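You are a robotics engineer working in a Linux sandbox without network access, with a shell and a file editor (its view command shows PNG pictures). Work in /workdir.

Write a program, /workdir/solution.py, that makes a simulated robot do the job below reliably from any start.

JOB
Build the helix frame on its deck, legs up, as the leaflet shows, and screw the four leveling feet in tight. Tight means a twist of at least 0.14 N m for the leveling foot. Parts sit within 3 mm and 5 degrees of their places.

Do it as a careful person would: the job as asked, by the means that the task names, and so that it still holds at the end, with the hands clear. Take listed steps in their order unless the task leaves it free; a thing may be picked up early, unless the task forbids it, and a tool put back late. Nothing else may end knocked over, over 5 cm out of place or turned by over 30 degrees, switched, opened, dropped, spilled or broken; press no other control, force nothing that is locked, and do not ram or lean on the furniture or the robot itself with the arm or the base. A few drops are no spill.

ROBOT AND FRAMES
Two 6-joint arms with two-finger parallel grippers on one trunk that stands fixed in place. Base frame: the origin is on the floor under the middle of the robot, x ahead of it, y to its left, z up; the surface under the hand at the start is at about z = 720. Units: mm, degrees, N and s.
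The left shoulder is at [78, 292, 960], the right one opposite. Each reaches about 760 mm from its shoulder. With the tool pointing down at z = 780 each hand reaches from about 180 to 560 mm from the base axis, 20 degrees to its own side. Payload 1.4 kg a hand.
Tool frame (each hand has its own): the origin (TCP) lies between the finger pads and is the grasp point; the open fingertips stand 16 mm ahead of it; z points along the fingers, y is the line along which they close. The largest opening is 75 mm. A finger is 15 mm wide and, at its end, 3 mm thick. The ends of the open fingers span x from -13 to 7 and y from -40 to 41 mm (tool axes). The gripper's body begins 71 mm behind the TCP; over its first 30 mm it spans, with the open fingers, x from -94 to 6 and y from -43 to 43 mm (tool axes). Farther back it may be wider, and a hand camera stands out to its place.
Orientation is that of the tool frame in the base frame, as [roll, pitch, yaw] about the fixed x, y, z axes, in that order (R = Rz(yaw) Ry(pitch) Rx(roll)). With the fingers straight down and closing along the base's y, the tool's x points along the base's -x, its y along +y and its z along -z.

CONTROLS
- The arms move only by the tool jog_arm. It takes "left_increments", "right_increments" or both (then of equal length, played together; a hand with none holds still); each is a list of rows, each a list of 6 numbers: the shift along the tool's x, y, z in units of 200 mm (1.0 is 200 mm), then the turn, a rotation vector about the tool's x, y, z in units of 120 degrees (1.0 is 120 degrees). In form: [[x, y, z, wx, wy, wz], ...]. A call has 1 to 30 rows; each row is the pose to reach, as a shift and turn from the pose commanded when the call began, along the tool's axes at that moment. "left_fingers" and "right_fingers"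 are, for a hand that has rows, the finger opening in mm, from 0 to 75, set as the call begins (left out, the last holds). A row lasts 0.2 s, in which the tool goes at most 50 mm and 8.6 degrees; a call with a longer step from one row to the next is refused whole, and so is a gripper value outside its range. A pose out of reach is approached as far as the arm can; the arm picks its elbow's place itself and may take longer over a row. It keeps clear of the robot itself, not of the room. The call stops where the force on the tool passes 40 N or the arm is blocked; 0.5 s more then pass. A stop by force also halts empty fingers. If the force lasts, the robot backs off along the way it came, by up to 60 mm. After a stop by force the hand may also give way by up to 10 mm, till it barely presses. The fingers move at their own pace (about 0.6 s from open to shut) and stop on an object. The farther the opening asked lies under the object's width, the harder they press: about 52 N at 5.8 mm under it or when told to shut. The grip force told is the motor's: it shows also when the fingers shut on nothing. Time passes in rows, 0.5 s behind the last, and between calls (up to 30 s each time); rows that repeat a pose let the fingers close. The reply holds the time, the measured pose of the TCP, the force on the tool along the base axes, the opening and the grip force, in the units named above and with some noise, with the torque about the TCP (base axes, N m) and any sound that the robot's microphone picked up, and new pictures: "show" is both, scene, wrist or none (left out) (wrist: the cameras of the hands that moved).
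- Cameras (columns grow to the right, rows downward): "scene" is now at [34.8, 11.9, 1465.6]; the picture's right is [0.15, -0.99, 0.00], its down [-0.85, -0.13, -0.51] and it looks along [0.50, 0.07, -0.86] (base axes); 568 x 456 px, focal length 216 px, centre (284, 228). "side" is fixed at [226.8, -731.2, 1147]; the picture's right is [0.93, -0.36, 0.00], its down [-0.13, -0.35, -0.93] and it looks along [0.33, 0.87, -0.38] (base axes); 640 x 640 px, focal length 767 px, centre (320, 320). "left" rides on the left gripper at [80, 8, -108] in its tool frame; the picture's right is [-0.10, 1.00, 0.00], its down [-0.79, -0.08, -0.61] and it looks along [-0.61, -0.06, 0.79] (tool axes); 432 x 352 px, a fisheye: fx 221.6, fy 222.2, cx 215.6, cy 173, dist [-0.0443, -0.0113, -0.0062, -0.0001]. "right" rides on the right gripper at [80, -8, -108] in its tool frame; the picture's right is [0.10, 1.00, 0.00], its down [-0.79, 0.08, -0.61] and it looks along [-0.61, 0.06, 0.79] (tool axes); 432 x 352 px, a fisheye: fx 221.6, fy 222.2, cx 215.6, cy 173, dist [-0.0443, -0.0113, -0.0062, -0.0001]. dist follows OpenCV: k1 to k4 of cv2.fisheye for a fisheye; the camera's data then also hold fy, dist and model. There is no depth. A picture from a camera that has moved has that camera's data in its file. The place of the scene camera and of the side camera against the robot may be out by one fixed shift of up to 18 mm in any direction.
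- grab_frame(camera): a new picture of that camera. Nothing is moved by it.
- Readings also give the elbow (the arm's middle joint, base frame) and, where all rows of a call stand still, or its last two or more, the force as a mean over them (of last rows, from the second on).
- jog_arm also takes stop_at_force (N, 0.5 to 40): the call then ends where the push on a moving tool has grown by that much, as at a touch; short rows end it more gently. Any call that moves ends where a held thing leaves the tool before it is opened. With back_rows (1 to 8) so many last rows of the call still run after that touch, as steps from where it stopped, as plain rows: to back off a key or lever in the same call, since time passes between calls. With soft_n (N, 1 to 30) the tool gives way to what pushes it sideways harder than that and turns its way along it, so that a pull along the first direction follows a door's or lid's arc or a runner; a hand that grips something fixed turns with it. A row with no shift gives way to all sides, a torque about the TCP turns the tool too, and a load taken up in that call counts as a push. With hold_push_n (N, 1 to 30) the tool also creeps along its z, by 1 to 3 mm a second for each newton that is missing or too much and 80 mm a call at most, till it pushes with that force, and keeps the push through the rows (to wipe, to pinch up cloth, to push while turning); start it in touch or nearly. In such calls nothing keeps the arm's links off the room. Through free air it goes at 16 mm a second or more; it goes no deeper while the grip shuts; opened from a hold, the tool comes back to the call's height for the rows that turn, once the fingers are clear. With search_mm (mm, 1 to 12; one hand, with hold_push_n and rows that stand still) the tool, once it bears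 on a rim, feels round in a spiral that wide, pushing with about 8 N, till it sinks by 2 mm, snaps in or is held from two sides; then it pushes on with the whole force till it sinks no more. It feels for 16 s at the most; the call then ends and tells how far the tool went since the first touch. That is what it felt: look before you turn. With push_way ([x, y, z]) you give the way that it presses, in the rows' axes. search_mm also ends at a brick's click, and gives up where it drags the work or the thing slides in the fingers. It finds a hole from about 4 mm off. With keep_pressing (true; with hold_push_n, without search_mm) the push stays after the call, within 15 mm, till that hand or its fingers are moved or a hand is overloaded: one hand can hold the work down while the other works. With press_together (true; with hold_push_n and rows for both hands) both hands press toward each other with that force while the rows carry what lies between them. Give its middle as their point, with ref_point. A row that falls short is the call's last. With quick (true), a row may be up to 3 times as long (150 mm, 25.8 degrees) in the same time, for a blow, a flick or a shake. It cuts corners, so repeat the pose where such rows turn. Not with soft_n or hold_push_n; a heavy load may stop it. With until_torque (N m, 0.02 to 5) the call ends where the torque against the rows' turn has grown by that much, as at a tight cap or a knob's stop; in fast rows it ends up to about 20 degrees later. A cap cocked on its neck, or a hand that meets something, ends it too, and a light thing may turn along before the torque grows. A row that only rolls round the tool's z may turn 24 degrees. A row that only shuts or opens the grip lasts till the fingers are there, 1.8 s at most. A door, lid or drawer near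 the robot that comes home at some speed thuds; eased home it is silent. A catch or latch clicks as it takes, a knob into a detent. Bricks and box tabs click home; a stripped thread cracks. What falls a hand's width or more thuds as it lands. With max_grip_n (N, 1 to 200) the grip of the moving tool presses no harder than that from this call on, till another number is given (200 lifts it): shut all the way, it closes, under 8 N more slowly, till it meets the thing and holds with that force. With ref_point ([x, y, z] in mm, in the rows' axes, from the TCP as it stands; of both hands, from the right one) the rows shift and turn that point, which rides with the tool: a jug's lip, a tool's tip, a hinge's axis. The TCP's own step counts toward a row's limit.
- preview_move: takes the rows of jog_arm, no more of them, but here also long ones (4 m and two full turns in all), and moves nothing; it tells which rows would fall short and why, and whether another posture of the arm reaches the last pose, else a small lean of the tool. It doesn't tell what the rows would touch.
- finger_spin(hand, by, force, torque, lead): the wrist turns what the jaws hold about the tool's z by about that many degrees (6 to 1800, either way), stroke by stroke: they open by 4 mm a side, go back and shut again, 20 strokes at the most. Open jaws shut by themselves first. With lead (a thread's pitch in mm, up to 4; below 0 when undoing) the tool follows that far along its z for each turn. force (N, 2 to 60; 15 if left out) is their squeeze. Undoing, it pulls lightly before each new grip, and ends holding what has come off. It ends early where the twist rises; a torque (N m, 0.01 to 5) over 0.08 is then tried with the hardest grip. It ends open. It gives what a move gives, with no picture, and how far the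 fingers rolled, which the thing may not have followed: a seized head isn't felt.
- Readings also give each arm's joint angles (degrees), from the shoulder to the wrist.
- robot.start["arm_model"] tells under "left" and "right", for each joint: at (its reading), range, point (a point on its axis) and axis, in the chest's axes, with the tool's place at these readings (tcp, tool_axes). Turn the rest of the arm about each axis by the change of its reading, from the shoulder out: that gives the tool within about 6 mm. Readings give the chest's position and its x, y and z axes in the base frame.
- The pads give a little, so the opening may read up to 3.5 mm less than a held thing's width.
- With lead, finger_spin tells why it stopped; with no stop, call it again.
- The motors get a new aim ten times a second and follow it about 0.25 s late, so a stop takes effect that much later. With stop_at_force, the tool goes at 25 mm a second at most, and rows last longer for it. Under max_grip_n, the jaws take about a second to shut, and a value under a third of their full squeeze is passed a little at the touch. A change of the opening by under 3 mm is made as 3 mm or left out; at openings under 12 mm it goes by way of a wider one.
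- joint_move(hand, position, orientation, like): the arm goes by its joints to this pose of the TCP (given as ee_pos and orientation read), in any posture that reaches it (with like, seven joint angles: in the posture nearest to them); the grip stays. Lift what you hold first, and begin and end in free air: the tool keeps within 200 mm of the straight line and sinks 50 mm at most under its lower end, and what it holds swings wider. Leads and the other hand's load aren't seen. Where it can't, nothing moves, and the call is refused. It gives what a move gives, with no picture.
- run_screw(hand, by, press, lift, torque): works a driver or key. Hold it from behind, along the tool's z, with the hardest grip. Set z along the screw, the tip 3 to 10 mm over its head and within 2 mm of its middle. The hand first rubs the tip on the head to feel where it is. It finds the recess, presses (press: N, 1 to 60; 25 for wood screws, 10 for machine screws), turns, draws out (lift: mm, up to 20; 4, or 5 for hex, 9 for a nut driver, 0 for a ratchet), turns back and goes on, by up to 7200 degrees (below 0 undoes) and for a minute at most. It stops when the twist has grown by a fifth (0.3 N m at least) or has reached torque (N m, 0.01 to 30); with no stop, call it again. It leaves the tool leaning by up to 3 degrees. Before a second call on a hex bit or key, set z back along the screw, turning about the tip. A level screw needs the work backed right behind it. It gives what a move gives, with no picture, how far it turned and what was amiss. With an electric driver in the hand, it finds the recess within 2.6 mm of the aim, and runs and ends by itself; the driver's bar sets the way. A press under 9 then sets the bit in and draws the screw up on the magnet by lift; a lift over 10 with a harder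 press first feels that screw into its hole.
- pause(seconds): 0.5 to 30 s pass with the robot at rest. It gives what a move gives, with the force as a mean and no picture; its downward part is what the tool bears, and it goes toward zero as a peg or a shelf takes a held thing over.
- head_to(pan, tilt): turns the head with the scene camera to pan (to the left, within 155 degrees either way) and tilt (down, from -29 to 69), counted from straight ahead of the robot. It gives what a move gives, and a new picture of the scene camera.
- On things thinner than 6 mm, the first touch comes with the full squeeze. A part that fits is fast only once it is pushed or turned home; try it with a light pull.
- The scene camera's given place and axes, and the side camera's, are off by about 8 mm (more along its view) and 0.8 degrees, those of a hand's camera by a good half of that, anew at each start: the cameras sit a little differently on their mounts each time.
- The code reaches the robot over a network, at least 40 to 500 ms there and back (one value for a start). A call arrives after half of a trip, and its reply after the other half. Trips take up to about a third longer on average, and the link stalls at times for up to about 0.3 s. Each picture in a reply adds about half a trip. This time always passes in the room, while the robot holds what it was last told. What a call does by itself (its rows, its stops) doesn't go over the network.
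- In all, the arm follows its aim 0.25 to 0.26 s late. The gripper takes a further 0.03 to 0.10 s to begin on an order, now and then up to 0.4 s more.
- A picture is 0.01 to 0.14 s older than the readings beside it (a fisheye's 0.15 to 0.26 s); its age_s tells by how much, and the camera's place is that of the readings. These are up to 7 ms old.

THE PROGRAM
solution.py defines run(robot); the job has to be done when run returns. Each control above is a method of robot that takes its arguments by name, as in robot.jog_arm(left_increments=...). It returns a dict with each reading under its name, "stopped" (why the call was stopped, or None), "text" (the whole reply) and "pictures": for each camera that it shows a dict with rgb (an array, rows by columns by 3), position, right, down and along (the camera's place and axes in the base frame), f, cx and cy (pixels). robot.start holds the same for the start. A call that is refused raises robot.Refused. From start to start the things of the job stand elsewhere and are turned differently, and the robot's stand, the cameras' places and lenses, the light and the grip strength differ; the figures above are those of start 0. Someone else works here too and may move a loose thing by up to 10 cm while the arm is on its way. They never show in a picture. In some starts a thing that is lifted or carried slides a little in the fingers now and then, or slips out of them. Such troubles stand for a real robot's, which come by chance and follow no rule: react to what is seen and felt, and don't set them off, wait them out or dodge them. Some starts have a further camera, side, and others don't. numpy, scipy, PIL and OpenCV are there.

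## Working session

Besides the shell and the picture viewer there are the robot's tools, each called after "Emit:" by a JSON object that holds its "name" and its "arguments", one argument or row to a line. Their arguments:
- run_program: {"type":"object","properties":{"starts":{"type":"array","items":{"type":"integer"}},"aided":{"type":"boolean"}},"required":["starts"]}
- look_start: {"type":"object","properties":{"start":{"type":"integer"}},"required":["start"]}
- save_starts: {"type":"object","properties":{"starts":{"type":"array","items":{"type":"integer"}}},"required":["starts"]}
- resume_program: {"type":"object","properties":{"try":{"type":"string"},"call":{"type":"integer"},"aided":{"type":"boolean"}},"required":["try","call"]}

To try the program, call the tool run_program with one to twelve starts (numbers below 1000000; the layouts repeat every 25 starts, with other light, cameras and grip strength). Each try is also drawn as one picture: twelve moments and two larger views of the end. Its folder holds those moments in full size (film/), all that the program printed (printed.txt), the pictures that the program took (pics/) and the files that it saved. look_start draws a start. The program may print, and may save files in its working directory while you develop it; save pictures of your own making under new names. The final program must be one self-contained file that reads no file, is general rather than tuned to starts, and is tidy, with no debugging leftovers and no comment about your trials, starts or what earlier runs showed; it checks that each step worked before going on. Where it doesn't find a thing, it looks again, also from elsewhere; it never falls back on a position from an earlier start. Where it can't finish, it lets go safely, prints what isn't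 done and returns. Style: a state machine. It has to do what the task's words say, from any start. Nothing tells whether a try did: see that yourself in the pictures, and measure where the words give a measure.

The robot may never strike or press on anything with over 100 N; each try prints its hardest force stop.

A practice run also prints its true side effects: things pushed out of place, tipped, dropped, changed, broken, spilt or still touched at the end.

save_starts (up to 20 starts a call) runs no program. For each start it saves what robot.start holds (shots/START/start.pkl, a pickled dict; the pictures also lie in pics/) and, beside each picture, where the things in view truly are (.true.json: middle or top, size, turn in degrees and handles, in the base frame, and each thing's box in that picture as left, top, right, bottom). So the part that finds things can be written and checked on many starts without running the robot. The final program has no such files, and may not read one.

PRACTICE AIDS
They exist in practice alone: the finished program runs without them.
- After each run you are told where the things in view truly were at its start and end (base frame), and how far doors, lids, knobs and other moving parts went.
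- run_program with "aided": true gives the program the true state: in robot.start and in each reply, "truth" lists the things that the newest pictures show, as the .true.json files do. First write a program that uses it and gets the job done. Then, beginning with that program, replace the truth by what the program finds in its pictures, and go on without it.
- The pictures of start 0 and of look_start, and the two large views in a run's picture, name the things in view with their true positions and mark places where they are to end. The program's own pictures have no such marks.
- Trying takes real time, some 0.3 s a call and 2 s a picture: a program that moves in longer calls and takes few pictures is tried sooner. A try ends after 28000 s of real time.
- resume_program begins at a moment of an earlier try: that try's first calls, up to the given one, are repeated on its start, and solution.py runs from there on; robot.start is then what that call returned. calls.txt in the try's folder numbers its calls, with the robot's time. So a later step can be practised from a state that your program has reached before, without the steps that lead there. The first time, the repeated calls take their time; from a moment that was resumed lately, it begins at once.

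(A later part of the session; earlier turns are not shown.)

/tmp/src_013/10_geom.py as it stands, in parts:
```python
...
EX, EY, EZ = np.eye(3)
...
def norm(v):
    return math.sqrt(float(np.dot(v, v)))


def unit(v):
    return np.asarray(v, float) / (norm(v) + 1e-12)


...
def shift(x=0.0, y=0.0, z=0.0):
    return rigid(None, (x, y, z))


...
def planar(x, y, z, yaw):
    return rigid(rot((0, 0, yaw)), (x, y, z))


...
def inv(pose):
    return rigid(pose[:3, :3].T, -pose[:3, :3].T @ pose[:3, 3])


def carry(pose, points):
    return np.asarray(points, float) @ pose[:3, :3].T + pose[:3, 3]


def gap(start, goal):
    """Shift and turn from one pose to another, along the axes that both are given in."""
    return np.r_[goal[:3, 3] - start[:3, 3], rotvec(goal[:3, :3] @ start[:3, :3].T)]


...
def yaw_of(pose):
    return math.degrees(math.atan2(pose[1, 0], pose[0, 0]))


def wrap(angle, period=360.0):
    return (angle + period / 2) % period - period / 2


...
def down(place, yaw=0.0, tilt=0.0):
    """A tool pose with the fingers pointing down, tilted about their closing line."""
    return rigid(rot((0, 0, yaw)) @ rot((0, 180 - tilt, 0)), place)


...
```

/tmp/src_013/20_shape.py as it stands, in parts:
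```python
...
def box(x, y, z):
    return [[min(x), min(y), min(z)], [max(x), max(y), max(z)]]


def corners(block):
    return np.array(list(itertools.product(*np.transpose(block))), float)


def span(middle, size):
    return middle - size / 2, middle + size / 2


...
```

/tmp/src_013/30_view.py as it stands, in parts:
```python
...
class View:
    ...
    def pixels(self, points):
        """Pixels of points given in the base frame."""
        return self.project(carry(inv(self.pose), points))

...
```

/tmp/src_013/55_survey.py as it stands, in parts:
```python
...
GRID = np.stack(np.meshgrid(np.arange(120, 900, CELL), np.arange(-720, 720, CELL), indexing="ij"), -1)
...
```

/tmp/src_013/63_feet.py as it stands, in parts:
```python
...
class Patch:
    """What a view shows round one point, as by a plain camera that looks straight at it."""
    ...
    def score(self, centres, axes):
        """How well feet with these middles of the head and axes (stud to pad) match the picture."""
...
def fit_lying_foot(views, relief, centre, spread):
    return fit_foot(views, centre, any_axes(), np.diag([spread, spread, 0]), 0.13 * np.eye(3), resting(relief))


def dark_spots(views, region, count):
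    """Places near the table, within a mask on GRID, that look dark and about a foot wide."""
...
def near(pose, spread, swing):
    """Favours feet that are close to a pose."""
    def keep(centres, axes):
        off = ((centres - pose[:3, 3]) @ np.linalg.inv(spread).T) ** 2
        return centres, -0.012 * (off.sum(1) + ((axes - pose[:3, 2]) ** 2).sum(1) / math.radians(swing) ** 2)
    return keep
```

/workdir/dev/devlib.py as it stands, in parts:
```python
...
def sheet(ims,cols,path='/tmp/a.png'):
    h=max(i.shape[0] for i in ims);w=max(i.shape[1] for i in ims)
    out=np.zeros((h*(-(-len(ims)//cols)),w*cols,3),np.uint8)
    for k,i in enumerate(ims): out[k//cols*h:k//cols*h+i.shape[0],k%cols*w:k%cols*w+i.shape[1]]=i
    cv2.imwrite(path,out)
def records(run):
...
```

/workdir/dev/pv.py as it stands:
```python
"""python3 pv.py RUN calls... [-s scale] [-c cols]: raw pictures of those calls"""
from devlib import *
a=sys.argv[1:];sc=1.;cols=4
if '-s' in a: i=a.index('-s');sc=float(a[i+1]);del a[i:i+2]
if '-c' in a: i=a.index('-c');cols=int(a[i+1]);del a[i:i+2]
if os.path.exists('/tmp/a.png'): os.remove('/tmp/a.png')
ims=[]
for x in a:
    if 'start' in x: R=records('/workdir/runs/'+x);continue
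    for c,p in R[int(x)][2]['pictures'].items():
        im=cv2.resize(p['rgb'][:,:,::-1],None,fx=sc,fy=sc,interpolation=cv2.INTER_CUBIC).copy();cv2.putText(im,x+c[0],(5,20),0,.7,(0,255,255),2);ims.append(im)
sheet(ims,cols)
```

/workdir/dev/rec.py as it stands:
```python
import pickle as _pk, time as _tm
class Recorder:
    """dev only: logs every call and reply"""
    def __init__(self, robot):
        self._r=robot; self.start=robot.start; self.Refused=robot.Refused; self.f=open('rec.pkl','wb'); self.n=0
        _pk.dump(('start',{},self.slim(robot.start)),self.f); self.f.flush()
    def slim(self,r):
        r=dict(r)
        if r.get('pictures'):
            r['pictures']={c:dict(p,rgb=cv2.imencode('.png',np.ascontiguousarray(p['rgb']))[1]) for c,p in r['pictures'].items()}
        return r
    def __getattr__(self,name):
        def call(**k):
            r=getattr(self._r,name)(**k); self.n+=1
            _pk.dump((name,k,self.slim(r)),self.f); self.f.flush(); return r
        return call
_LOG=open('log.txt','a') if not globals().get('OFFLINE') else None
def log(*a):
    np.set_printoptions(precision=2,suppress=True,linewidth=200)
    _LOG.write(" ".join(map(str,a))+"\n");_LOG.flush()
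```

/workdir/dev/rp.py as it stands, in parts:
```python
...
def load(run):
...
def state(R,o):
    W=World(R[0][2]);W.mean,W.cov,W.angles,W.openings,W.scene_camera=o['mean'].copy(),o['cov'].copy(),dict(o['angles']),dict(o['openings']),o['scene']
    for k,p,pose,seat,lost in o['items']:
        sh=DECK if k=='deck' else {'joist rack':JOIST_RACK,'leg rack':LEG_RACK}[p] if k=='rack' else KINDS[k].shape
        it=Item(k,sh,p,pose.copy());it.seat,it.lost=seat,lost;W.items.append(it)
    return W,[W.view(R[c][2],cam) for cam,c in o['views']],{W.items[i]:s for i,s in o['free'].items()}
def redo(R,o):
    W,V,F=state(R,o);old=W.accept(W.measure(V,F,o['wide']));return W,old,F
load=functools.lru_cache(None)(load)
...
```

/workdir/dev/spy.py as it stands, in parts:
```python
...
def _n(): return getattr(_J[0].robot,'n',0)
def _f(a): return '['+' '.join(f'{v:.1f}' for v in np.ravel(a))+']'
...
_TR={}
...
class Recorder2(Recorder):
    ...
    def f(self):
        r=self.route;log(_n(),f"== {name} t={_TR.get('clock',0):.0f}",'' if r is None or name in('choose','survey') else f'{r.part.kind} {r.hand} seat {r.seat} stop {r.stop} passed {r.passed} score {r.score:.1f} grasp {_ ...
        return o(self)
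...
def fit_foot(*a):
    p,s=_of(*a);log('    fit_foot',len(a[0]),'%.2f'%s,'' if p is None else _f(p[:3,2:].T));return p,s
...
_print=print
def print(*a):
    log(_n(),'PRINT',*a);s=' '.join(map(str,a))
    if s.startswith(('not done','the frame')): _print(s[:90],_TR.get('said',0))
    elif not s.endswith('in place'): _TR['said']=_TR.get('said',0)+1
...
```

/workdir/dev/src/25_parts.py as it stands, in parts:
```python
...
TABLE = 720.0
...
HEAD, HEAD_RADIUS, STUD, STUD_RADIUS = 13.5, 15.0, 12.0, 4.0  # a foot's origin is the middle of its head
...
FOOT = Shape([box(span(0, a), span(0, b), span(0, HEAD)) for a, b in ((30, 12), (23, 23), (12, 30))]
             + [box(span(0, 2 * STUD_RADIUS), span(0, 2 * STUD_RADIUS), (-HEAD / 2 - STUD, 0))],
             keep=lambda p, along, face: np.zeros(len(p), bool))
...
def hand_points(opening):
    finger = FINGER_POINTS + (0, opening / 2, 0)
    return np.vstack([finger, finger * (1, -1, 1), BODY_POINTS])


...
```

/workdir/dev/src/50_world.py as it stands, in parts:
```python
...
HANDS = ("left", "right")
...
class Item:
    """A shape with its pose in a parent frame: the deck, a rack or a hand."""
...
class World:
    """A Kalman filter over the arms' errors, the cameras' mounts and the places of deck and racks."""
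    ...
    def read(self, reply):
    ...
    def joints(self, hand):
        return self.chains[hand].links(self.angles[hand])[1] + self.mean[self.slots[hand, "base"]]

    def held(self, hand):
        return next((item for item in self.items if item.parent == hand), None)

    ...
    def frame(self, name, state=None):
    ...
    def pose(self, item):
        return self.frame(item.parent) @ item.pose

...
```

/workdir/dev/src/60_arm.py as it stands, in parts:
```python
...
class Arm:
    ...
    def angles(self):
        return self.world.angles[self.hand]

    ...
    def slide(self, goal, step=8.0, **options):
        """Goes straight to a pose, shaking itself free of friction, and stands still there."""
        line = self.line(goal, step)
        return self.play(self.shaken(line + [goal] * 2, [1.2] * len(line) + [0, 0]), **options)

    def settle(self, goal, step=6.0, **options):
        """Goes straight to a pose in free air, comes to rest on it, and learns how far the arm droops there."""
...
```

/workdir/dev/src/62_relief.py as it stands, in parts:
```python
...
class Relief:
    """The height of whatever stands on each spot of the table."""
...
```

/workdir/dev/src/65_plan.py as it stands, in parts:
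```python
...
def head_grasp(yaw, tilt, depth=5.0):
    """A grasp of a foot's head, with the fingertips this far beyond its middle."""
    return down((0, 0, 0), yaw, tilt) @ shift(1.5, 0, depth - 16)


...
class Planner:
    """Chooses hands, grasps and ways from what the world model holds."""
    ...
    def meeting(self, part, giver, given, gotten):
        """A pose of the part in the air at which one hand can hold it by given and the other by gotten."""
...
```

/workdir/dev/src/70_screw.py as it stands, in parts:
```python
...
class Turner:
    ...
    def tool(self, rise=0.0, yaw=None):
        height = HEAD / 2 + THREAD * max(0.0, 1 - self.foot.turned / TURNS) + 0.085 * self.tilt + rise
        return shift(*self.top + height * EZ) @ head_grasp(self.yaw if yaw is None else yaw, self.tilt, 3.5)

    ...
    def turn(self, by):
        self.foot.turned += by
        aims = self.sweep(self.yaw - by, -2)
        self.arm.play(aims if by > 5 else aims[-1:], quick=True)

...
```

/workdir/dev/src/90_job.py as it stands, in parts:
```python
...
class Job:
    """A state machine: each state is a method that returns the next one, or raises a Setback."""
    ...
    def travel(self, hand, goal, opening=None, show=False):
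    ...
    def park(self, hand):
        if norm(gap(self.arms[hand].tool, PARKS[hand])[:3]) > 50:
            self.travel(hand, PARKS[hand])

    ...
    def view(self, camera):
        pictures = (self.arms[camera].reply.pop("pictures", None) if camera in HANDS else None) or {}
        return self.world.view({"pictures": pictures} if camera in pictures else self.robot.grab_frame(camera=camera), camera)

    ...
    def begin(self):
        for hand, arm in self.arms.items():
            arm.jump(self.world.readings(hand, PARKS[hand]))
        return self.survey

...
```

```bash
cd /workdir/dev; cat > fb.py <<'E'
"""builds the feet benchmark: every find_feet event of run 016 -> views, relief, true feet"""
from rp import *
import re
def true_at(R,n0,n1,W,name='leveling foot'):
    seen={};dk=None
    for n in range(0,n1+1):
        for t in (R[n][2].get('truth') or []) if R[n][2].get('pictures') else []:
            if t['name']=='frame deck': dk=t
            if n>=n0 and t['name']==name: seen[tuple(np.round(np.array(t['centre'])/6))]=t
    D=planar(*dk['centre'][:2],720,dk['yaw']);E=W.frame('deck')
    if abs(wrap(yaw_of(D)-yaw_of(E)))>90: D=D@turn(z=180)
    return [(carry(E@inv(D),t['centre']),t['tilt']) for t in seen.values()]
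if __name__=='__main__':
    out=[]
    for d in sorted(glob.glob('/workdir/runs/016_start*')):
        R,O=load(d);L=open(d+'/log.txt').read().split('\n');st=[(int(l.split()[0]),l.split()[2]) for l in L if ' == ' in l[:10]]
        ev=[(a,b) for (a,s),(b,_) in zip(st,st[1:]) if s=='find_feet'][:4]
        for a,b in ev:
            os_=[o for o in O if a<o['n']<=b];V=[]
            for o in os_:
                W,fit,F=redo(R,o);V+=[(o['views'][0],fit.views[0].pose,o)]
            P=Planner(W);loose=[i for i in W.items if i.kind=='foot' and i.seat is None]
            blocks=[bl for i in W.items if i not in loose and i.parent not in HANDS and not i.lost for bl in carry(W.pose(i),i.shape.blocks)]
            out.append(dict(run=d,n=a,views=V,blocks=blocks,true=true_at(R,a+1,b,W),rack=W.frame('leg rack'),deck=W.frame('deck')))
            print(d[-7:],a,len(V),[(np.round(c).tolist(),t) for c,t in out[-1]['true']],flush=True)
        load.cache_clear()
    pickle.dump(out,open('fb.pkl','wb'))
E
time python3 fb.py | cut -c1-60 | wc -l
```

```text
41
real	0m56.794s
user	1m17.815s
sys	0m0.571s
```

```bash
cd /workdir/dev; cat > fb2.py <<'E'
"""candidates of the feet benchmark"""
from rp import *
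import time
B=pickle.load(open('fb.pkl','rb'));rec=functools.lru_cache(1)(records)
def views_of(e):
    R=rec(e['run']);V=[]
    for (cam,c),pose,o in e['views']:
        W,v,F=state(R,o);v[0].pose=pose;V+=v[:1]
    return V
def crop(v,P,w=60,sc=2):
    c=v.pixels(P[:3,3]);s=v.focal[0]/norm(P[:3,3]-v.pose[:3,3]);n=int(w*s)
    im=cv2.resize(cv2.getRectSubPix(np.ascontiguousarray(v.rgb[:,:,::-1]),(n,n),(float(c[0]),float(c[1]))),(96,96),interpolation=cv2.INTER_CUBIC);return im
if __name__=='__main__':
    out=[]
    for k,e in enumerate(B):
        if k%2!=int(sys.argv[1]): continue
        V=views_of(e);relief=Relief(e['blocks']);spots=np.dstack([GRID,np.full(GRID.shape[:2],TABLE)])
        region=(abs(carry(inv(e['rack']),spots)[...,:2]-(0,30))<(260,260)).all(-1)
        found=[fit_lying_foot(V,relief,s,5) for s in dark_spots(V,region,20)];got=set()
        for P,sc in sorted(found,key=lambda f:-f[1]):
            if P is None: continue
            c=carry(P,(0,0,-6));d=[norm(c-t[0]) for t in e['true']];j=int(np.argmin(d));ok=d[j]<12
            tilt=np.degrees(np.arccos(P[2,2].clip(-1,1)))
            if ok and j in got: continue
            if ok: got.add(j)
            if ok or sc>0.6: out.append(dict(k=k,P=P,sc=sc,ok=ok,d=d[j],tilt=tilt,tt=e['true'][j][1],ims=[crop(v,P) for v in V[:4]],each=[float(p.score(P[None,:3,3],P[None,:3,2])[0]/max(p.seen,.01)) if p.seen>.3 else None for p in (Patch(v,P[:3,3]) for v in V)]))
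        for j,t in enumerate(e['true']):
            if j not in got and t[0][2]<800: print('missed',k,e['run'][-7:],e['n'],t)
    pickle.dump(out,open(f'fb2_{sys.argv[1]}.pkl','wb'))
E
(python3 fb2.py 0 & python3 fb2.py 1; wait) ; python3 - <<'E'
import pickle,numpy as np
C=pickle.load(open('/workdir/dev/fb2_0.pkl','rb'))+pickle.load(open('/workdir/dev/fb2_1.pkl','rb'))
T=[c for c in C if c['ok']];F=[c for c in C if not c['ok']]
print(len(T),len(F));print(np.percentile([c['sc'] for c in T],[0,2,5,10,25,50,90]).round(2),np.sort([c['sc'] for c in F])[::-1][:25].round(2))
print(np.percentile([c['d'] for c in T],[50,90,95,100]).round(1))
for c in T:
    if abs(c['tilt']-c['tt'])>7 or c['d']>4 or c['sc']<.9: print(c['k'],round(c['sc'],2),round(c['d'],1),round(c['tilt']),c['tt'],[e and round(e,2) for e in c['each']])
E
```

```text
missed 11 start53 554 (array([342.08, -32.9 , 742.  ]), 180)
missed 37 start72 266 (array([ 371.39, -355.4 ,  733.  ]), 180)
missed 37 start72 266 (array([ 401.39, -356.35,  735.  ]), 94)
missed 36 start72 234 (array([ 371.06, -354.84,  733.  ]), 180)
152 135
[0.81 0.9  1.05 1.09 1.15 1.25 1.37] [1.18 1.17 1.15 1.09 1.08 1.05 1.04 1.03 1.03 1.   0.99 0.98 0.98 0.97
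 0.96 0.95 0.94 0.94 0.94 0.93 0.92 0.9  0.89 0.89 0.89]
[1.4 3.2 3.6 5.9]
14 0.9 3.2 90 95 [0.8, None, 0.83, 0.94]
18 1.36 5.0 178 180 [1.37, 1.35, 1.37, 1.36]
22 0.87 4.3 48 48 [None, None, None, 0.88]
24 1.34 1.9 177 164 [1.32, 1.36, None, 1.32]
30 0.93 4.1 179 180 [1.0, None, None, 0.92, 0.94, None, 0.84]
36 0.81 5.9 174 94 [0.81, None, None, 0.79]
15 0.87 2.7 93 95 [0.86, None, 0.81, 0.81]
17 1.34 5.1 178 180 [1.25, 1.36, 1.34, 1.38]
19 1.37 4.6 179 180 [1.36, 1.35, 1.37, 1.36]
25 1.33 2.6 177 164 [1.32, 1.37, None, 1.34]
31 1.18 4.6 179 180 [1.24, None, None, 1.13]
```

```bash
cd /workdir/dev; python3 - <<'E'
from devlib import *
C=pickle.load(open('/workdir/dev/fb2_0.pkl','rb'))+pickle.load(open('/workdir/dev/fb2_1.pkl','rb'))
T=sorted([c for c in C if c['ok']],key=lambda c:c['sc']);F=sorted([c for c in C if not c['ok']],key=lambda c:-c['sc'])
ims=[]
for c in F[:26]+T[:10]:
    im=np.hstack(c['ims']);cv2.putText(im,f"{c['k']} {c['sc']:.2f} {'T' if c['ok'] else 'F'} z{c['P'][2,3]:.0f} t{c['tilt']:.0f}",(2,12),0,.45,(0,255,255),1);ims.append(im)
sheet(ims,4)
E
```

```text
(no output)
```

View /tmp/a.png

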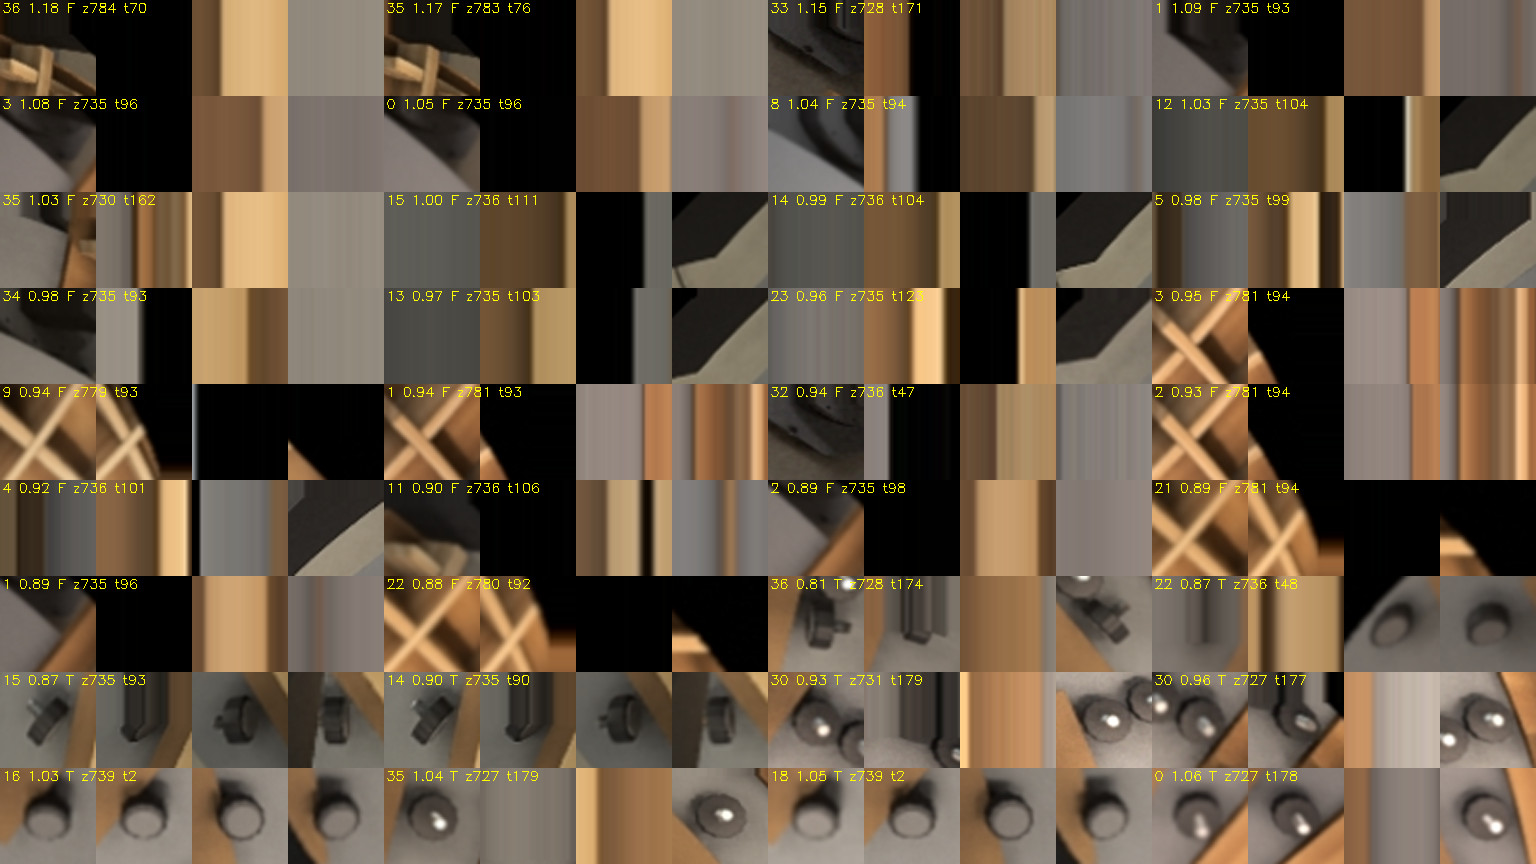

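```bash
cd /workdir/dev; grep -E "PRINT|  ! " ../runs/016_start52/log.txt | cut -c1-150 | head -20; python3 - <<'E'
from rp import *
R=records('/workdir/runs/016_start52');W=World(R[0][2])
for n in range(1,len(R)):
    name,k,r=R[n]
    if 'left_ee_pos' not in r: continue
    W.read(r);T={h:W.chains[h].pose(W.angles[h]) for h in HANDS}
    pts={h:carry(T[h],hand_points(W.openings[h])) for h in HANDS};D=distance.cdist(pts['left'],pts['right']);i,j=np.unravel_index(D.argmin(),D.shape)
    if D.min()<110:
        rows=len(k.get('left_increments') or k.get('right_increments') or [])
        print(n,name,rows,'dt %.1f'%(r['clock']-t),'d %.0f'%D.min(),hand_points(W.openings['left'])[i],hand_points(W.openings['right'])[j],T['left'][:3,3].round(),T['right'][:3,3].round(),r['stopped'])
    t=r['clock']
E
grep -l "== hand_over" ../runs/*/log.txt
```

```text
18 PRINT the fingers missed the long joist
27   ! jog_arm stopped in row 5 (right hand): the held thing left the tool; the commanded pose is now the measured one ['stopped in row 5 (right hand)
27 PRINT the long joist has slipped out of the fingers
55 PRINT long joist 2 is in place
73 PRINT long joist 3 is in place
73 PRINT no long joist can be taken
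83 PRINT no long joist can be taken
93 PRINT no long joist can be taken
103 PRINT no long joist can be taken
113 PRINT no long joist can be taken
123 PRINT no long joist can be taken
133 PRINT no long joist can be taken
143 PRINT no long joist can be taken
153 PRINT no long joist can be taken
163 PRINT no long joist can be taken
173 PRINT no long joist can be taken
183 PRINT no long joist can be taken
193 PRINT no long joist can be taken
194 PRINT not done: 1 x long joist, 3 x cross joist, 4 x leg, 4 x foot
12 jog_arm 18 dt 6.6 d 67 [-52.45 -61.35 -60.  ] [ -44.   32. -190.] [264. 302. 980.] [347. 167. 847.] None
13 jog_arm 28 dt 1.5 d 67 [-52.45 -61.35 -60.  ] [ -44.   32. -190.] [264. 302. 980.] [347. 167. 847.] None
14 jog_arm 29 dt 1.0 d 67 [-52.45 -61.35 -60.  ] [ -44.   32. -190.] [264. 302. 980.] [347. 167. 847.] None
15 jog_arm 30 dt 0.8 d 67 [-52.45 -61.35 -60.  ] [ -44.   32. -190.] [264. 302. 980.] [347. 167. 847.] None
16 jog_arm 3 dt 1.2 d 68 [-52.45 -61.35 -60.  ] [ -44.   32. -190.] [264. 302. 980.] [348. 166. 846.] None
17 jog_arm 3 dt 1.2 d 68 [-52.45 -61.35 -60.  ] [ -44.   32. -190.] [264. 302. 980.] [348. 166. 846.] None
18 jog_arm 14 dt 0.9 d 46 [-92.09 -60.62 -50.  ] [ -54.   46. -100.] [264. 302. 980.] [350. 171. 899.] None
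19 jog_arm 5 dt 2.1 d 69 [-71.67 -55.86 -38.  ] [ -44.   32. -190.] [264. 302. 980.] [395. 170. 805.] None
20 joint_move 0 dt 0.9 d 66 [-62.36 -60.62 -50.  ] [ -44.   32. -190.] [263. 302. 980.] [394. 170. 835.] None
22 jog_arm 24 dt 6.0 d 87 [-57.08 -52.92 -31.  ] [ -44.   32. -190.] [263. 302. 980.] [396. 170. 777.] None
23 jog_arm 14 dt 3.5 d 86 [-57.08 -52.92 -31.  ] [ -44.   32. -190.] [263. 302. 980.] [396. 171. 779.] None
24 jog_arm 14 dt 3.4 d 89 [-57.08 -52.92 -31.  ] [ -44.   32. -190.] [263. 302. 980.] [394. 170. 773.] None
25 jog_arm 3 dt 1.4 d 88 [-57.08 -52.92 -31.  ] [ -44.   32. -190.] [263. 302. 980.] [394. 170. 775.] None
26 jog_arm 14 dt 3.4 d 67 [-62.36 -60.62 -50.  ] [ -44.   32. -190.] [263. 302. 980.] [392. 166. 836.] None
../runs/013_start11/log.txt
../runs/016_start70/log.txt
```

```bash
cd /workdir/dev; grep -A22 "== hand_over" ../runs/013_start11/log.txt | cut -c1-200 | head -50; python3 - <<'E'
from rp import *
R=records('/workdir/runs/013_start11');W=World(R[0][2])
for n in range(1,min(len(R),70)):
    name,k,r=R[n]
    if 'left_ee_pos' not in r: continue
    W.read(r);T={h:W.chains[h].pose(W.angles[h]) for h in HANDS}
    pts={h:carry(T[h],hand_points(W.openings[h])) for h in HANDS};D=distance.cdist(pts['left'],pts['right']);i,j=np.unravel_index(D.argmin(),D.shape)
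    if D.min()<110:
        rows=len(k.get('left_increments') or k.get('right_increments') or [])
        print(n,name,rows,'dt %.1f'%(r['clock']-t),'d %.0f'%D.min(),hand_points(W.openings['left'])[i],hand_points(W.openings['right'])[j],T['left'][:3,3].round(),T['right'][:3,3].round(),r['stopped'])
    t=r['clock']
E
```

```text
101 == hand_over t=320 
105 look r + ok 0.87/541 inn [-1.5 -0.6 -0.2 0.3 -0.0 0.1] | cross joist 0.99/189 d[4.4 0.7 0.9 -0.2 -0.8 -0.1] T est-true [1.5 -2.4 -0.1] z891 tilt 3/3
106 look r  ok 0.82/524 inn [-0.4 0.5 -0.2 0.1 -0.2 -0.1] | cross joist 0.81/84 d[0.5 0.0 1.0 -0.1 -0.1 0.1] T est-true [1.7 -3.2 1.5] z891 tilt 3/3
108   clasp True 8.1 err [0.4 -1.8 0.8 -0.2 0.2 -0.2]
111 == bring t=353 
113 look r + ok 0.73/487 inn [-0.6 1.5 1.2 -0.1 -0.1 0.4] | cross joist 0.45/39 d[-2.2 0.0 1.0 0.0 1.8 -0.0] T est-true [0.1 1.2 2.1] z815 tilt 0/1
113 == seat t=356 
114 look r  ok 0.73/424 inn [0.6 -0.0 -0.1 -0.0 -0.0 -0.3] | cross joist 0.50/22 d[-0.1 -0.0 -0.1 -0.0 0.0 -0.0] T est-true [0.2 0.6 1.2] z796 tilt 1/0
114   misfit [3.2 -2.8 47.9 1.7 -2.8 48.5] F [2.3 1.3 0.0]
115   misfit [2.6 -1.6 35.1 0.0 -1.5 40.3] F [-1.7 -0.8 0.1]
116   misfit [1.5 0.4 32.1 -1.0 0.6 39.4] F [0.8 0.4 0.4]
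117   misfit [2.8 0.4 31.7 -0.4 0.6 39.6] F [1.4 1.0 0.0]
118 look r  ok 0.73/327 inn [0.6 0.4 0.2 -0.0 -0.1 0.2]
118   misfit [2.5 0.8 31.8 0.1 1.0 39.8] F [1.4 1.0 0.0]
119 PRINT the cross joist didn't go home
119 == bring t=379 
123 look r + ok 0.75/434 inn [-0.4 0.4 0.7 -0.1 -0.2 0.2] | cross joist 0.54/35 d[-0.1 -0.0 -1.6 0.0 -0.6 -0.0] T est-true [-0.3 -0.1 -0.5] z815 tilt 2/2
123 == seat t=382 
124 look r  ok 0.73/346 inn [0.2 0.2 0.1 0.0 -0.1 0.0] | cross joist 0.77/18 d[0.0 -0.0 0.0 -0.0 0.0 -0.0] T est-true [-0.9 -0.2 0.1] z798 tilt 0/0
124   misfit [1.3 0.0 48.8 1.2 0.0 49.5] F [0.1 -0.1 0.0]
125   misfit [0.5 -0.2 36.2 -0.5 -0.2 40.8] F [-1.3 -1.5 -0.3]
126   misfit [0.3 0.2 31.5 -2.0 0.4 39.9] F [-2.0 -1.1 0.9]
127   misfit [2.5 -0.2 33.7 -1.2 -0.0 41.2] F [-1.5 -0.5 -0.2]
--
165 == hand_over t=480 
165 PRINT the cross joist can't be handed over
165 == give_up t=480 
165 == finish t=480 
166 PRINT not done: 3 x cross joist, 4 x leg, 4 x foot
```

```bash
cd /workdir/dev; cat mk.sh build.py; cat > exp20.py <<'E'
def run(robot):
    J=Job(Recorder2(robot));W=J.world;J.begin()
    J.planner.fences=[corners(box((-100,145),span(0,820),(TABLE,865))),corners(box((100,900),span(0,1200),(TABLE,840)))];W.items=[]
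    foot=Item('foot',FOOT,'table',np.eye(4))
    for tg,tt,yaw in ((0,0,0),(0,30,0),(0,30,180),(0,0,90)):
        given=down((0,0,-HEAD/2-7),0,180+tg)@shift(1,0,-13);gotten=turn(z=yaw)@head_grasp(0,tt)
        place=J.planner.meeting(foot,'right',given,gotten)
        if place is None: log('no meeting',tg,tt,yaw);continue
        log('case',tg,tt,yaw,_f(place[:3,3]),_f((place@given)[:3,:3].T),_f((place@gotten)[:3,:3].T))
        J.travel('right',place@given,8);J.travel('left',place@gotten@shift(z=-55),46)
        for back in (55,30,15,0):
            t=_TR['clock'];g=place@gotten@shift(z=-back);J.arms['left'].settle(g,show=back in(30,0))
            log(_n(),back,'dt %.1f'%(_TR['clock']-t),_f(gap(J.arms['left'].tool,g)),_f(gap(J.arms['right'].tool,place@given)))
        J.view('right');J.view('scene')
        J.arms['left'].slide(place@gotten@shift(z=-60));J.park('left');J.park('right')
    _print('done')
E
sh mk.sh exp20.py
```

```text
cd /workdir/dev; MAIN=1 python3 build.py rec.py spy.py "$@"
import sys,glob,os
skip=('90',) if len(sys.argv)>1 and not os.environ.get('MAIN') else ()
parts=[open(f).read().strip('\n') for f in sorted(glob.glob('/workdir/dev/src/*.py')) if os.path.basename(f)[:2] not in skip]
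parts+=[open(f).read().strip('\n') for f in sys.argv[1:]]
open('/workdir/solution.py','w').write('\n\n\n'.join(parts)+'\n')
compile(open('/workdir/solution.py').read(),'solution.py','exec')
```

Emit:
{"name": "run_program", "arguments": {
  "starts": [0]
}}

```text
start 0: the program ran to its end; ended at 38 s after 13 calls; force stops 0; side effects: none; picture: runs/017_start0/film.png
truly, at the start (base frame, mm): frame deck middle [503.0, 50.0, 740.0], turned -87.0 degrees; long joist middle [515.0, 355.0, 751.0], turned -5.0 degrees; cross joist middle [526.0, 481.0, 755.0], turned -5.0 degrees; long joist middle [512.0, 313.0, 751.0], turned -5.0 degrees; cross joist middle [522.0, 439.0, 755.0], turned -5.0 degrees; long joist middle [508.0, 272.0, 751.0], turned -5.0 degrees; cross joist middle [519.0, 397.0, 755.0], turned -5.0 degrees; frame leg middle [367.0, -299.0, 776.0], turned -92.0 degrees; frame leg middle [437.0, -302.0, 776.0], turned -92.0 degrees; frame leg middle [507.0, -305.0, 776.0], turned -92.0 degrees; frame leg middle [577.0, -308.0, 776.0], turned -92.0 degrees; leveling foot middle [383.0, -170.0, 739.0], turned 91.0 degrees; leveling foot middle [355.0, -238.0, 739.0], turned 121.0 degrees; leveling foot middle [571.0, -160.0, 739.0], turned -150.0 degrees; leveling foot middle [518.0, -258.0, 739.0], turned -131.0 degrees; leg rack middle [474.0, -254.0, 731.0], turned -92.0 degrees
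truly, at the end (base frame, mm): frame deck middle [503.0, 50.0, 740.0], turned -87.0 degrees; long joist middle [515.0, 355.0, 751.0], turned -5.0 degrees; cross joist middle [526.0, 481.0, 755.0], turned -5.0 degrees; long joist middle [512.0, 313.0, 751.0], turned -5.0 degrees; cross joist middle [522.0, 439.0, 755.0], turned -5.0 degrees; long joist middle [508.0, 272.0, 751.0], turned -5.0 degrees; cross joist middle [519.0, 397.0, 755.0], turned -5.0 degrees; frame leg middle [367.0, -299.0, 776.0], turned -92.0 degrees; frame leg middle [437.0, -302.0, 776.0], turned -92.0 degrees; frame leg middle [507.0, -305.0, 776.0], turned -92.0 degrees; frame leg middle [577.0, -308.0, 776.0], turned -92.0 degrees; leveling foot middle [383.0, -170.0, 739.0], turned 91.0 degrees; leveling foot middle [355.0, -238.0, 739.0], turned 121.0 degrees; leveling foot middle [571.0, -160.0, 739.0], turned -150.0 degrees; leveling foot middle [518.0, -258.0, 739.0], turned -131.0 degrees; leg rack middle [474.0, -254.0, 731.0], turned -92.0 degrees
done
```

```bash
cd /workdir/dev; cat ../runs/017_start0/log.txt | cut -c1-220; python3 pv.py 017_start0 7 9 10 11 -s 1.5 -c 2
```

```text
no meeting 0 0 0
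case 0 30 0 [463.7 -29.9 988.6] [0.5 -0.3 -0.8 -0.7 0.4 -0.6 0.5 0.9 0.0] [-0.7 -0.2 0.7 -0.7 0.4 -0.6 -0.1 -0.9 -0.4]
5 55 dt 3.8 [0.4 -0.2 1.1 -0.2 -0.2 -0.1] [-2.4 2.9 -6.6 -0.5 0.2 0.7]
6 30 dt 4.6 [-0.7 0.1 0.9 0.0 0.1 -0.2] [-2.1 2.7 -6.2 -0.5 0.2 0.6]
7 15 dt 4.2 [0.5 -0.7 -1.2 0.1 0.1 0.2] [-2.0 2.5 -5.9 -0.5 0.2 0.6]
8 0 dt 4.2 [0.0 -0.3 0.5 -0.1 -0.3 -0.1] [-1.8 2.4 -5.6 -0.4 0.1 0.6]
no meeting 0 30 180
no meeting 0 0 90
```

View /tmp/a.png

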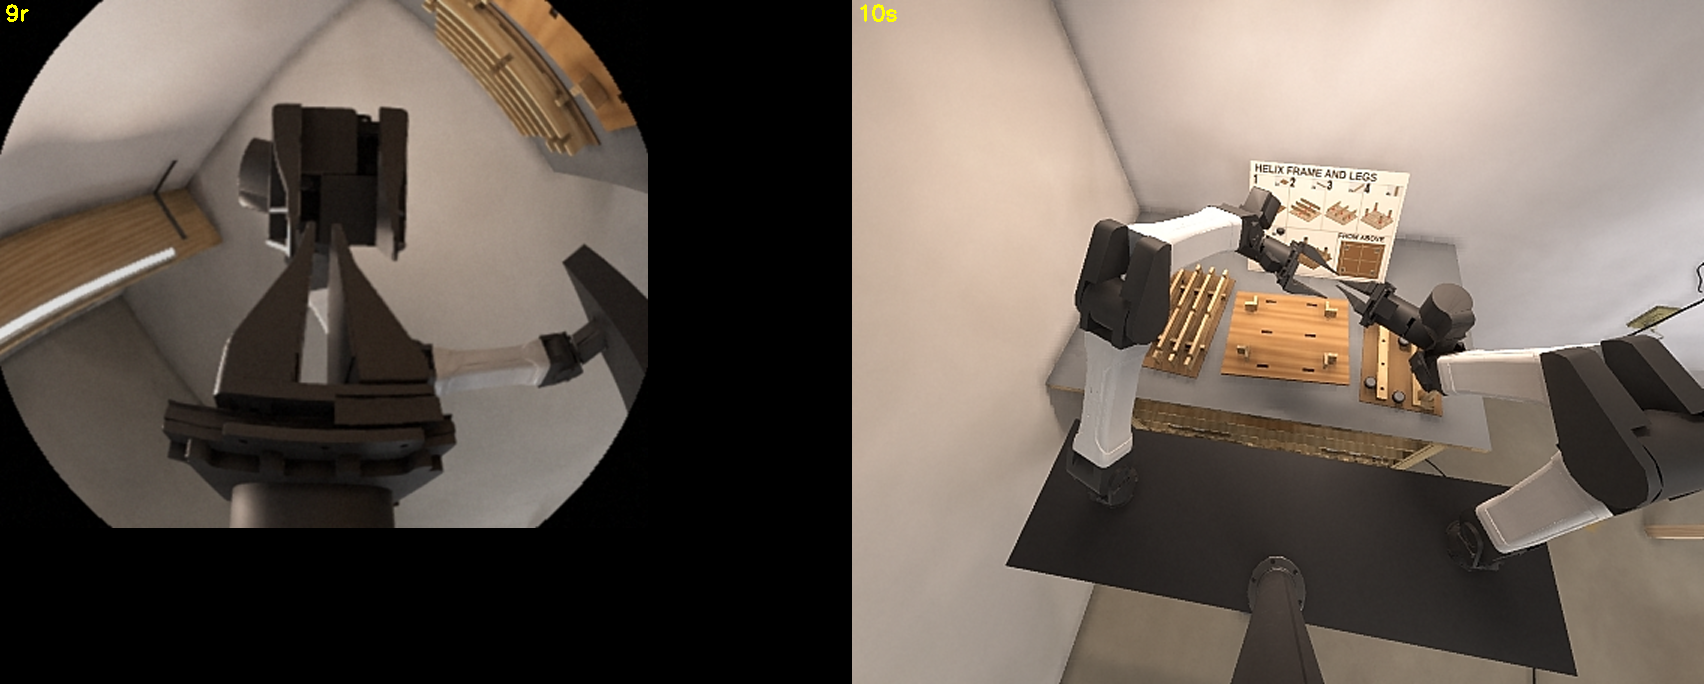

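```bash
cd /workdir/dev; python3 - <<'E'
from rp import *
for d in sorted(glob.glob('/workdir/runs/016_start*')):
    R=records(d);L=open(d+'/log.txt').read().split('\n');st=[(int(l.split()[0]),l.split()[2]) for l in L if ' == ' in l[:10]]
    last={};out=[]
    for n,(name,k,r) in enumerate(R):
        if not r.get('pictures'): continue
        for t in r.get('truth') or []:
            if t['name'] in('frame deck','leg rack','joist rack'):
                p=np.r_[t['centre'][:2],t['yaw']];q=last.get(t['name'])
                if q is not None and (norm((p-q)[:2])>5 or abs(wrap(p[2]-q[2],90))>2): out.append(f"{n}:{[s for a,s in st if a<n][-1]}:{t['name'][:5]}{(p-q).astype(int).tolist()}")
                last[t['name']]=p
    print(d[-7:],' '.join(out)[:420])
R=records('/workdir/runs/016_start52');W=World(R[0][2])
for n in (12,13,18,19,20,22,26):
    W.read(R[n][2]);J=W.joints('right');T=W.tool('left');P=carry(T,hand_points(W.openings['left']))
    print(n,[distance.cdist(np.linspace(J[i],J[i+1],30),P).min().round() for i in (1,2,3,4)],J[2:].round().tolist())
E
```

```text
start51 19:draw_deck:frame[-127, 25, 0]
start52 
start53 18:draw_deck:frame[-130, -5, -1]
start54 18:draw_deck:frame[-46, 1, 0]
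start55 19:draw_deck:frame[-116, 5, 0]
start57 19:draw_deck:frame[-149, -4, -1]
start58 18:draw_deck:frame[-56, -4, -1]
start60 18:draw_deck:frame[-26, 1, 0]
start67 19:draw_deck:frame[-124, 18, 0]
start70 18:draw_deck:frame[-110, -7, -1]
start72 19:draw_deck:frame[-151, -1, -1]
start75 20:draw_deck:frame[-137, 4, 1]
12 [np.float64(337.0), np.float64(121.0), np.float64(66.0), np.float64(66.0)] [[189.0, -85.0, 1088.0], [320.0, 131.0, 1089.0], [350.0, 181.0, 1029.0], [343.0, 153.0, 985.0]]
13 [np.float64(337.0), np.float64(121.0), np.float64(66.0), np.float64(66.0)] [[190.0, -85.0, 1088.0], [320.0, 131.0, 1088.0], [350.0, 181.0, 1028.0], [343.0, 153.0, 984.0]]
18 [np.float64(323.0), np.float64(144.0), np.float64(77.0), np.float64(77.0)] [[196.0, -74.0, 1062.0], [320.0, 131.0, 1140.0], [351.0, 182.0, 1081.0], [344.0, 155.0, 1036.0]]
19 [np.float64(325.0), np.float64(112.0), np.float64(74.0), np.float64(74.0)] [[202.0, -78.0, 1061.0], [338.0, 134.0, 1041.0], [372.0, 187.0, 985.0], [369.0, 159.0, 941.0]]
20 [np.float64(334.0), np.float64(120.0), np.float64(67.0), np.float64(67.0)] [[198.0, -85.0, 1079.0], [333.0, 128.0, 1068.0], [368.0, 182.0, 1015.0], [366.0, 155.0, 970.0]]
22 [np.float64(328.0), np.float64(120.0), np.float64(95.0), np.float64(95.0)] [[201.0, -80.0, 1066.0], [334.0, 127.0, 1009.0], [369.0, 182.0, 957.0], [367.0, 155.0, 911.0]]
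26 [np.float64(336.0), np.float64(122.0), np.float64(68.0), np.float64(68.0)] [[197.0, -86.0, 1081.0], [333.0, 127.0, 1070.0], [368.0, 181.0, 1016.0], [365.0, 153.0, 971.0]]
```

```bash
cd /workdir/dev; cp -r src src_016; cat > hb.py <<'E'
"""benchmark of held feet (own camera)"""
from rp import *
from fb import true_at
out=[]
for d in sorted(glob.glob('/workdir/runs/016_start*')):
    R,O=load(d);last=-9
    for o in O:
        h=o['views'][0][0]
        if h in HANDS and any(k=='foot' and p==h for k,p,*_ in o['items']) and o['n']>last+0 and len(o['views'])==1:
            W,fit,F=redo(R,o);foot=W.held(h);c=o['views'][0][1];T=true_at(R,c,c,W)
            if not T or not fit.sound: continue
            t=min(T,key=lambda t:norm(t[0]-W.pose(foot)[:3,3]));last=o['n'];v=fit.views[0]
            if norm(t[0]-W.pose(foot)[:3,3])<16: out.append(dict(run=d[-2:],n=c,view=v,pose=W.pose(foot),tool=W.tool(h),true=t,opening=W.openings[h]))
    load.cache_clear()
pickle.dump(out,open('hb.pkl','wb'));print(len(out),collections.Counter(o['run'] for o in out))
E
python3 hb.py; cat > hb2.py <<'E'
from devlib import *
import devlib
H=[h for h in pickle.load(open('hb.pkl','rb')) if h['opening']>20 and h['true'][1]<8]
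print(len(H))
for r,hi,lo,pad in ((15,5,-5,11.2),(14.6,5,-5,11.2),(14.6,4,-5,11.2),(14.6,3.5,-6,11.2),(15,3.5,-6,11.2),(15,3,-5,11.2),(15,3,-6.5,11.2),(15,3,-5,12)):
    devlib.HEAD_RADIUS,devlib.RIM_HIGH,devlib.RIM_LOW,devlib.PAD_RADIUS=r,hi,lo,pad;E=[]
    for h in H[::2]:
        c=h['true'][0]+6*EZ;P=shift(*c);sp=2.5*np.eye(3)
        f,s=fit_foot([h['view']],c,EZ,sp,np.radians(3*np.eye(3)),near(P,sp*3,6));sight=unit(c-h['view'].pose[:3,3]);a=h['tool'][:3,1];u=np.cross(sight,a)
        e=f[:3,3]-c;E.append([e@sight,e@a,e@u,s,np.degrees(f[:3,2]@np.cross(a,EZ))])
    E=np.array(E);print(r,hi,lo,pad,E.mean(0),E.std(0))
E
python3 hb2.py
```

```text
89 Counter({'72': 32, '53': 17, '75': 16, '54': 14, '60': 3, '70': 3, '51': 2, '57': 1, '67': 1})
48
15 5 -5 11.2 [ 3.91 -0.08 -0.73  0.89 -1.24] [3.29 2.67 0.88 0.15 2.83]
14.6 5 -5 11.2 [ 3.52 -0.16 -0.61  0.9  -1.49] [2.84 2.62 0.8  0.17 3.14]
14.6 4 -5 11.2 [ 2.59 -0.17 -0.42  0.88 -1.78] [3.29 2.86 1.18 0.16 2.8 ]
14.6 3.5 -6 11.2 [ 2.95  0.01 -0.14  0.89 -2.39] [3.15 2.89 1.26 0.15 3.02]
15 3.5 -6 11.2 [ 3.06  0.48  0.08  0.88 -2.79] [4.35 2.84 0.96 0.15 2.22]
15 3 -5 11.2 [ 1.85  0.05 -0.24  0.85 -2.41] [3.72 2.84 1.34 0.15 3.43]
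15 3 -6.5 11.2 [ 2.84  0.39  0.24  0.87 -3.06] [3.96 2.82 0.95 0.14 3.09]
15 3 -5 12 [ 1.7   0.51 -0.09  0.81 -2.27] [4.05 2.76 1.26 0.11 3.21]
```

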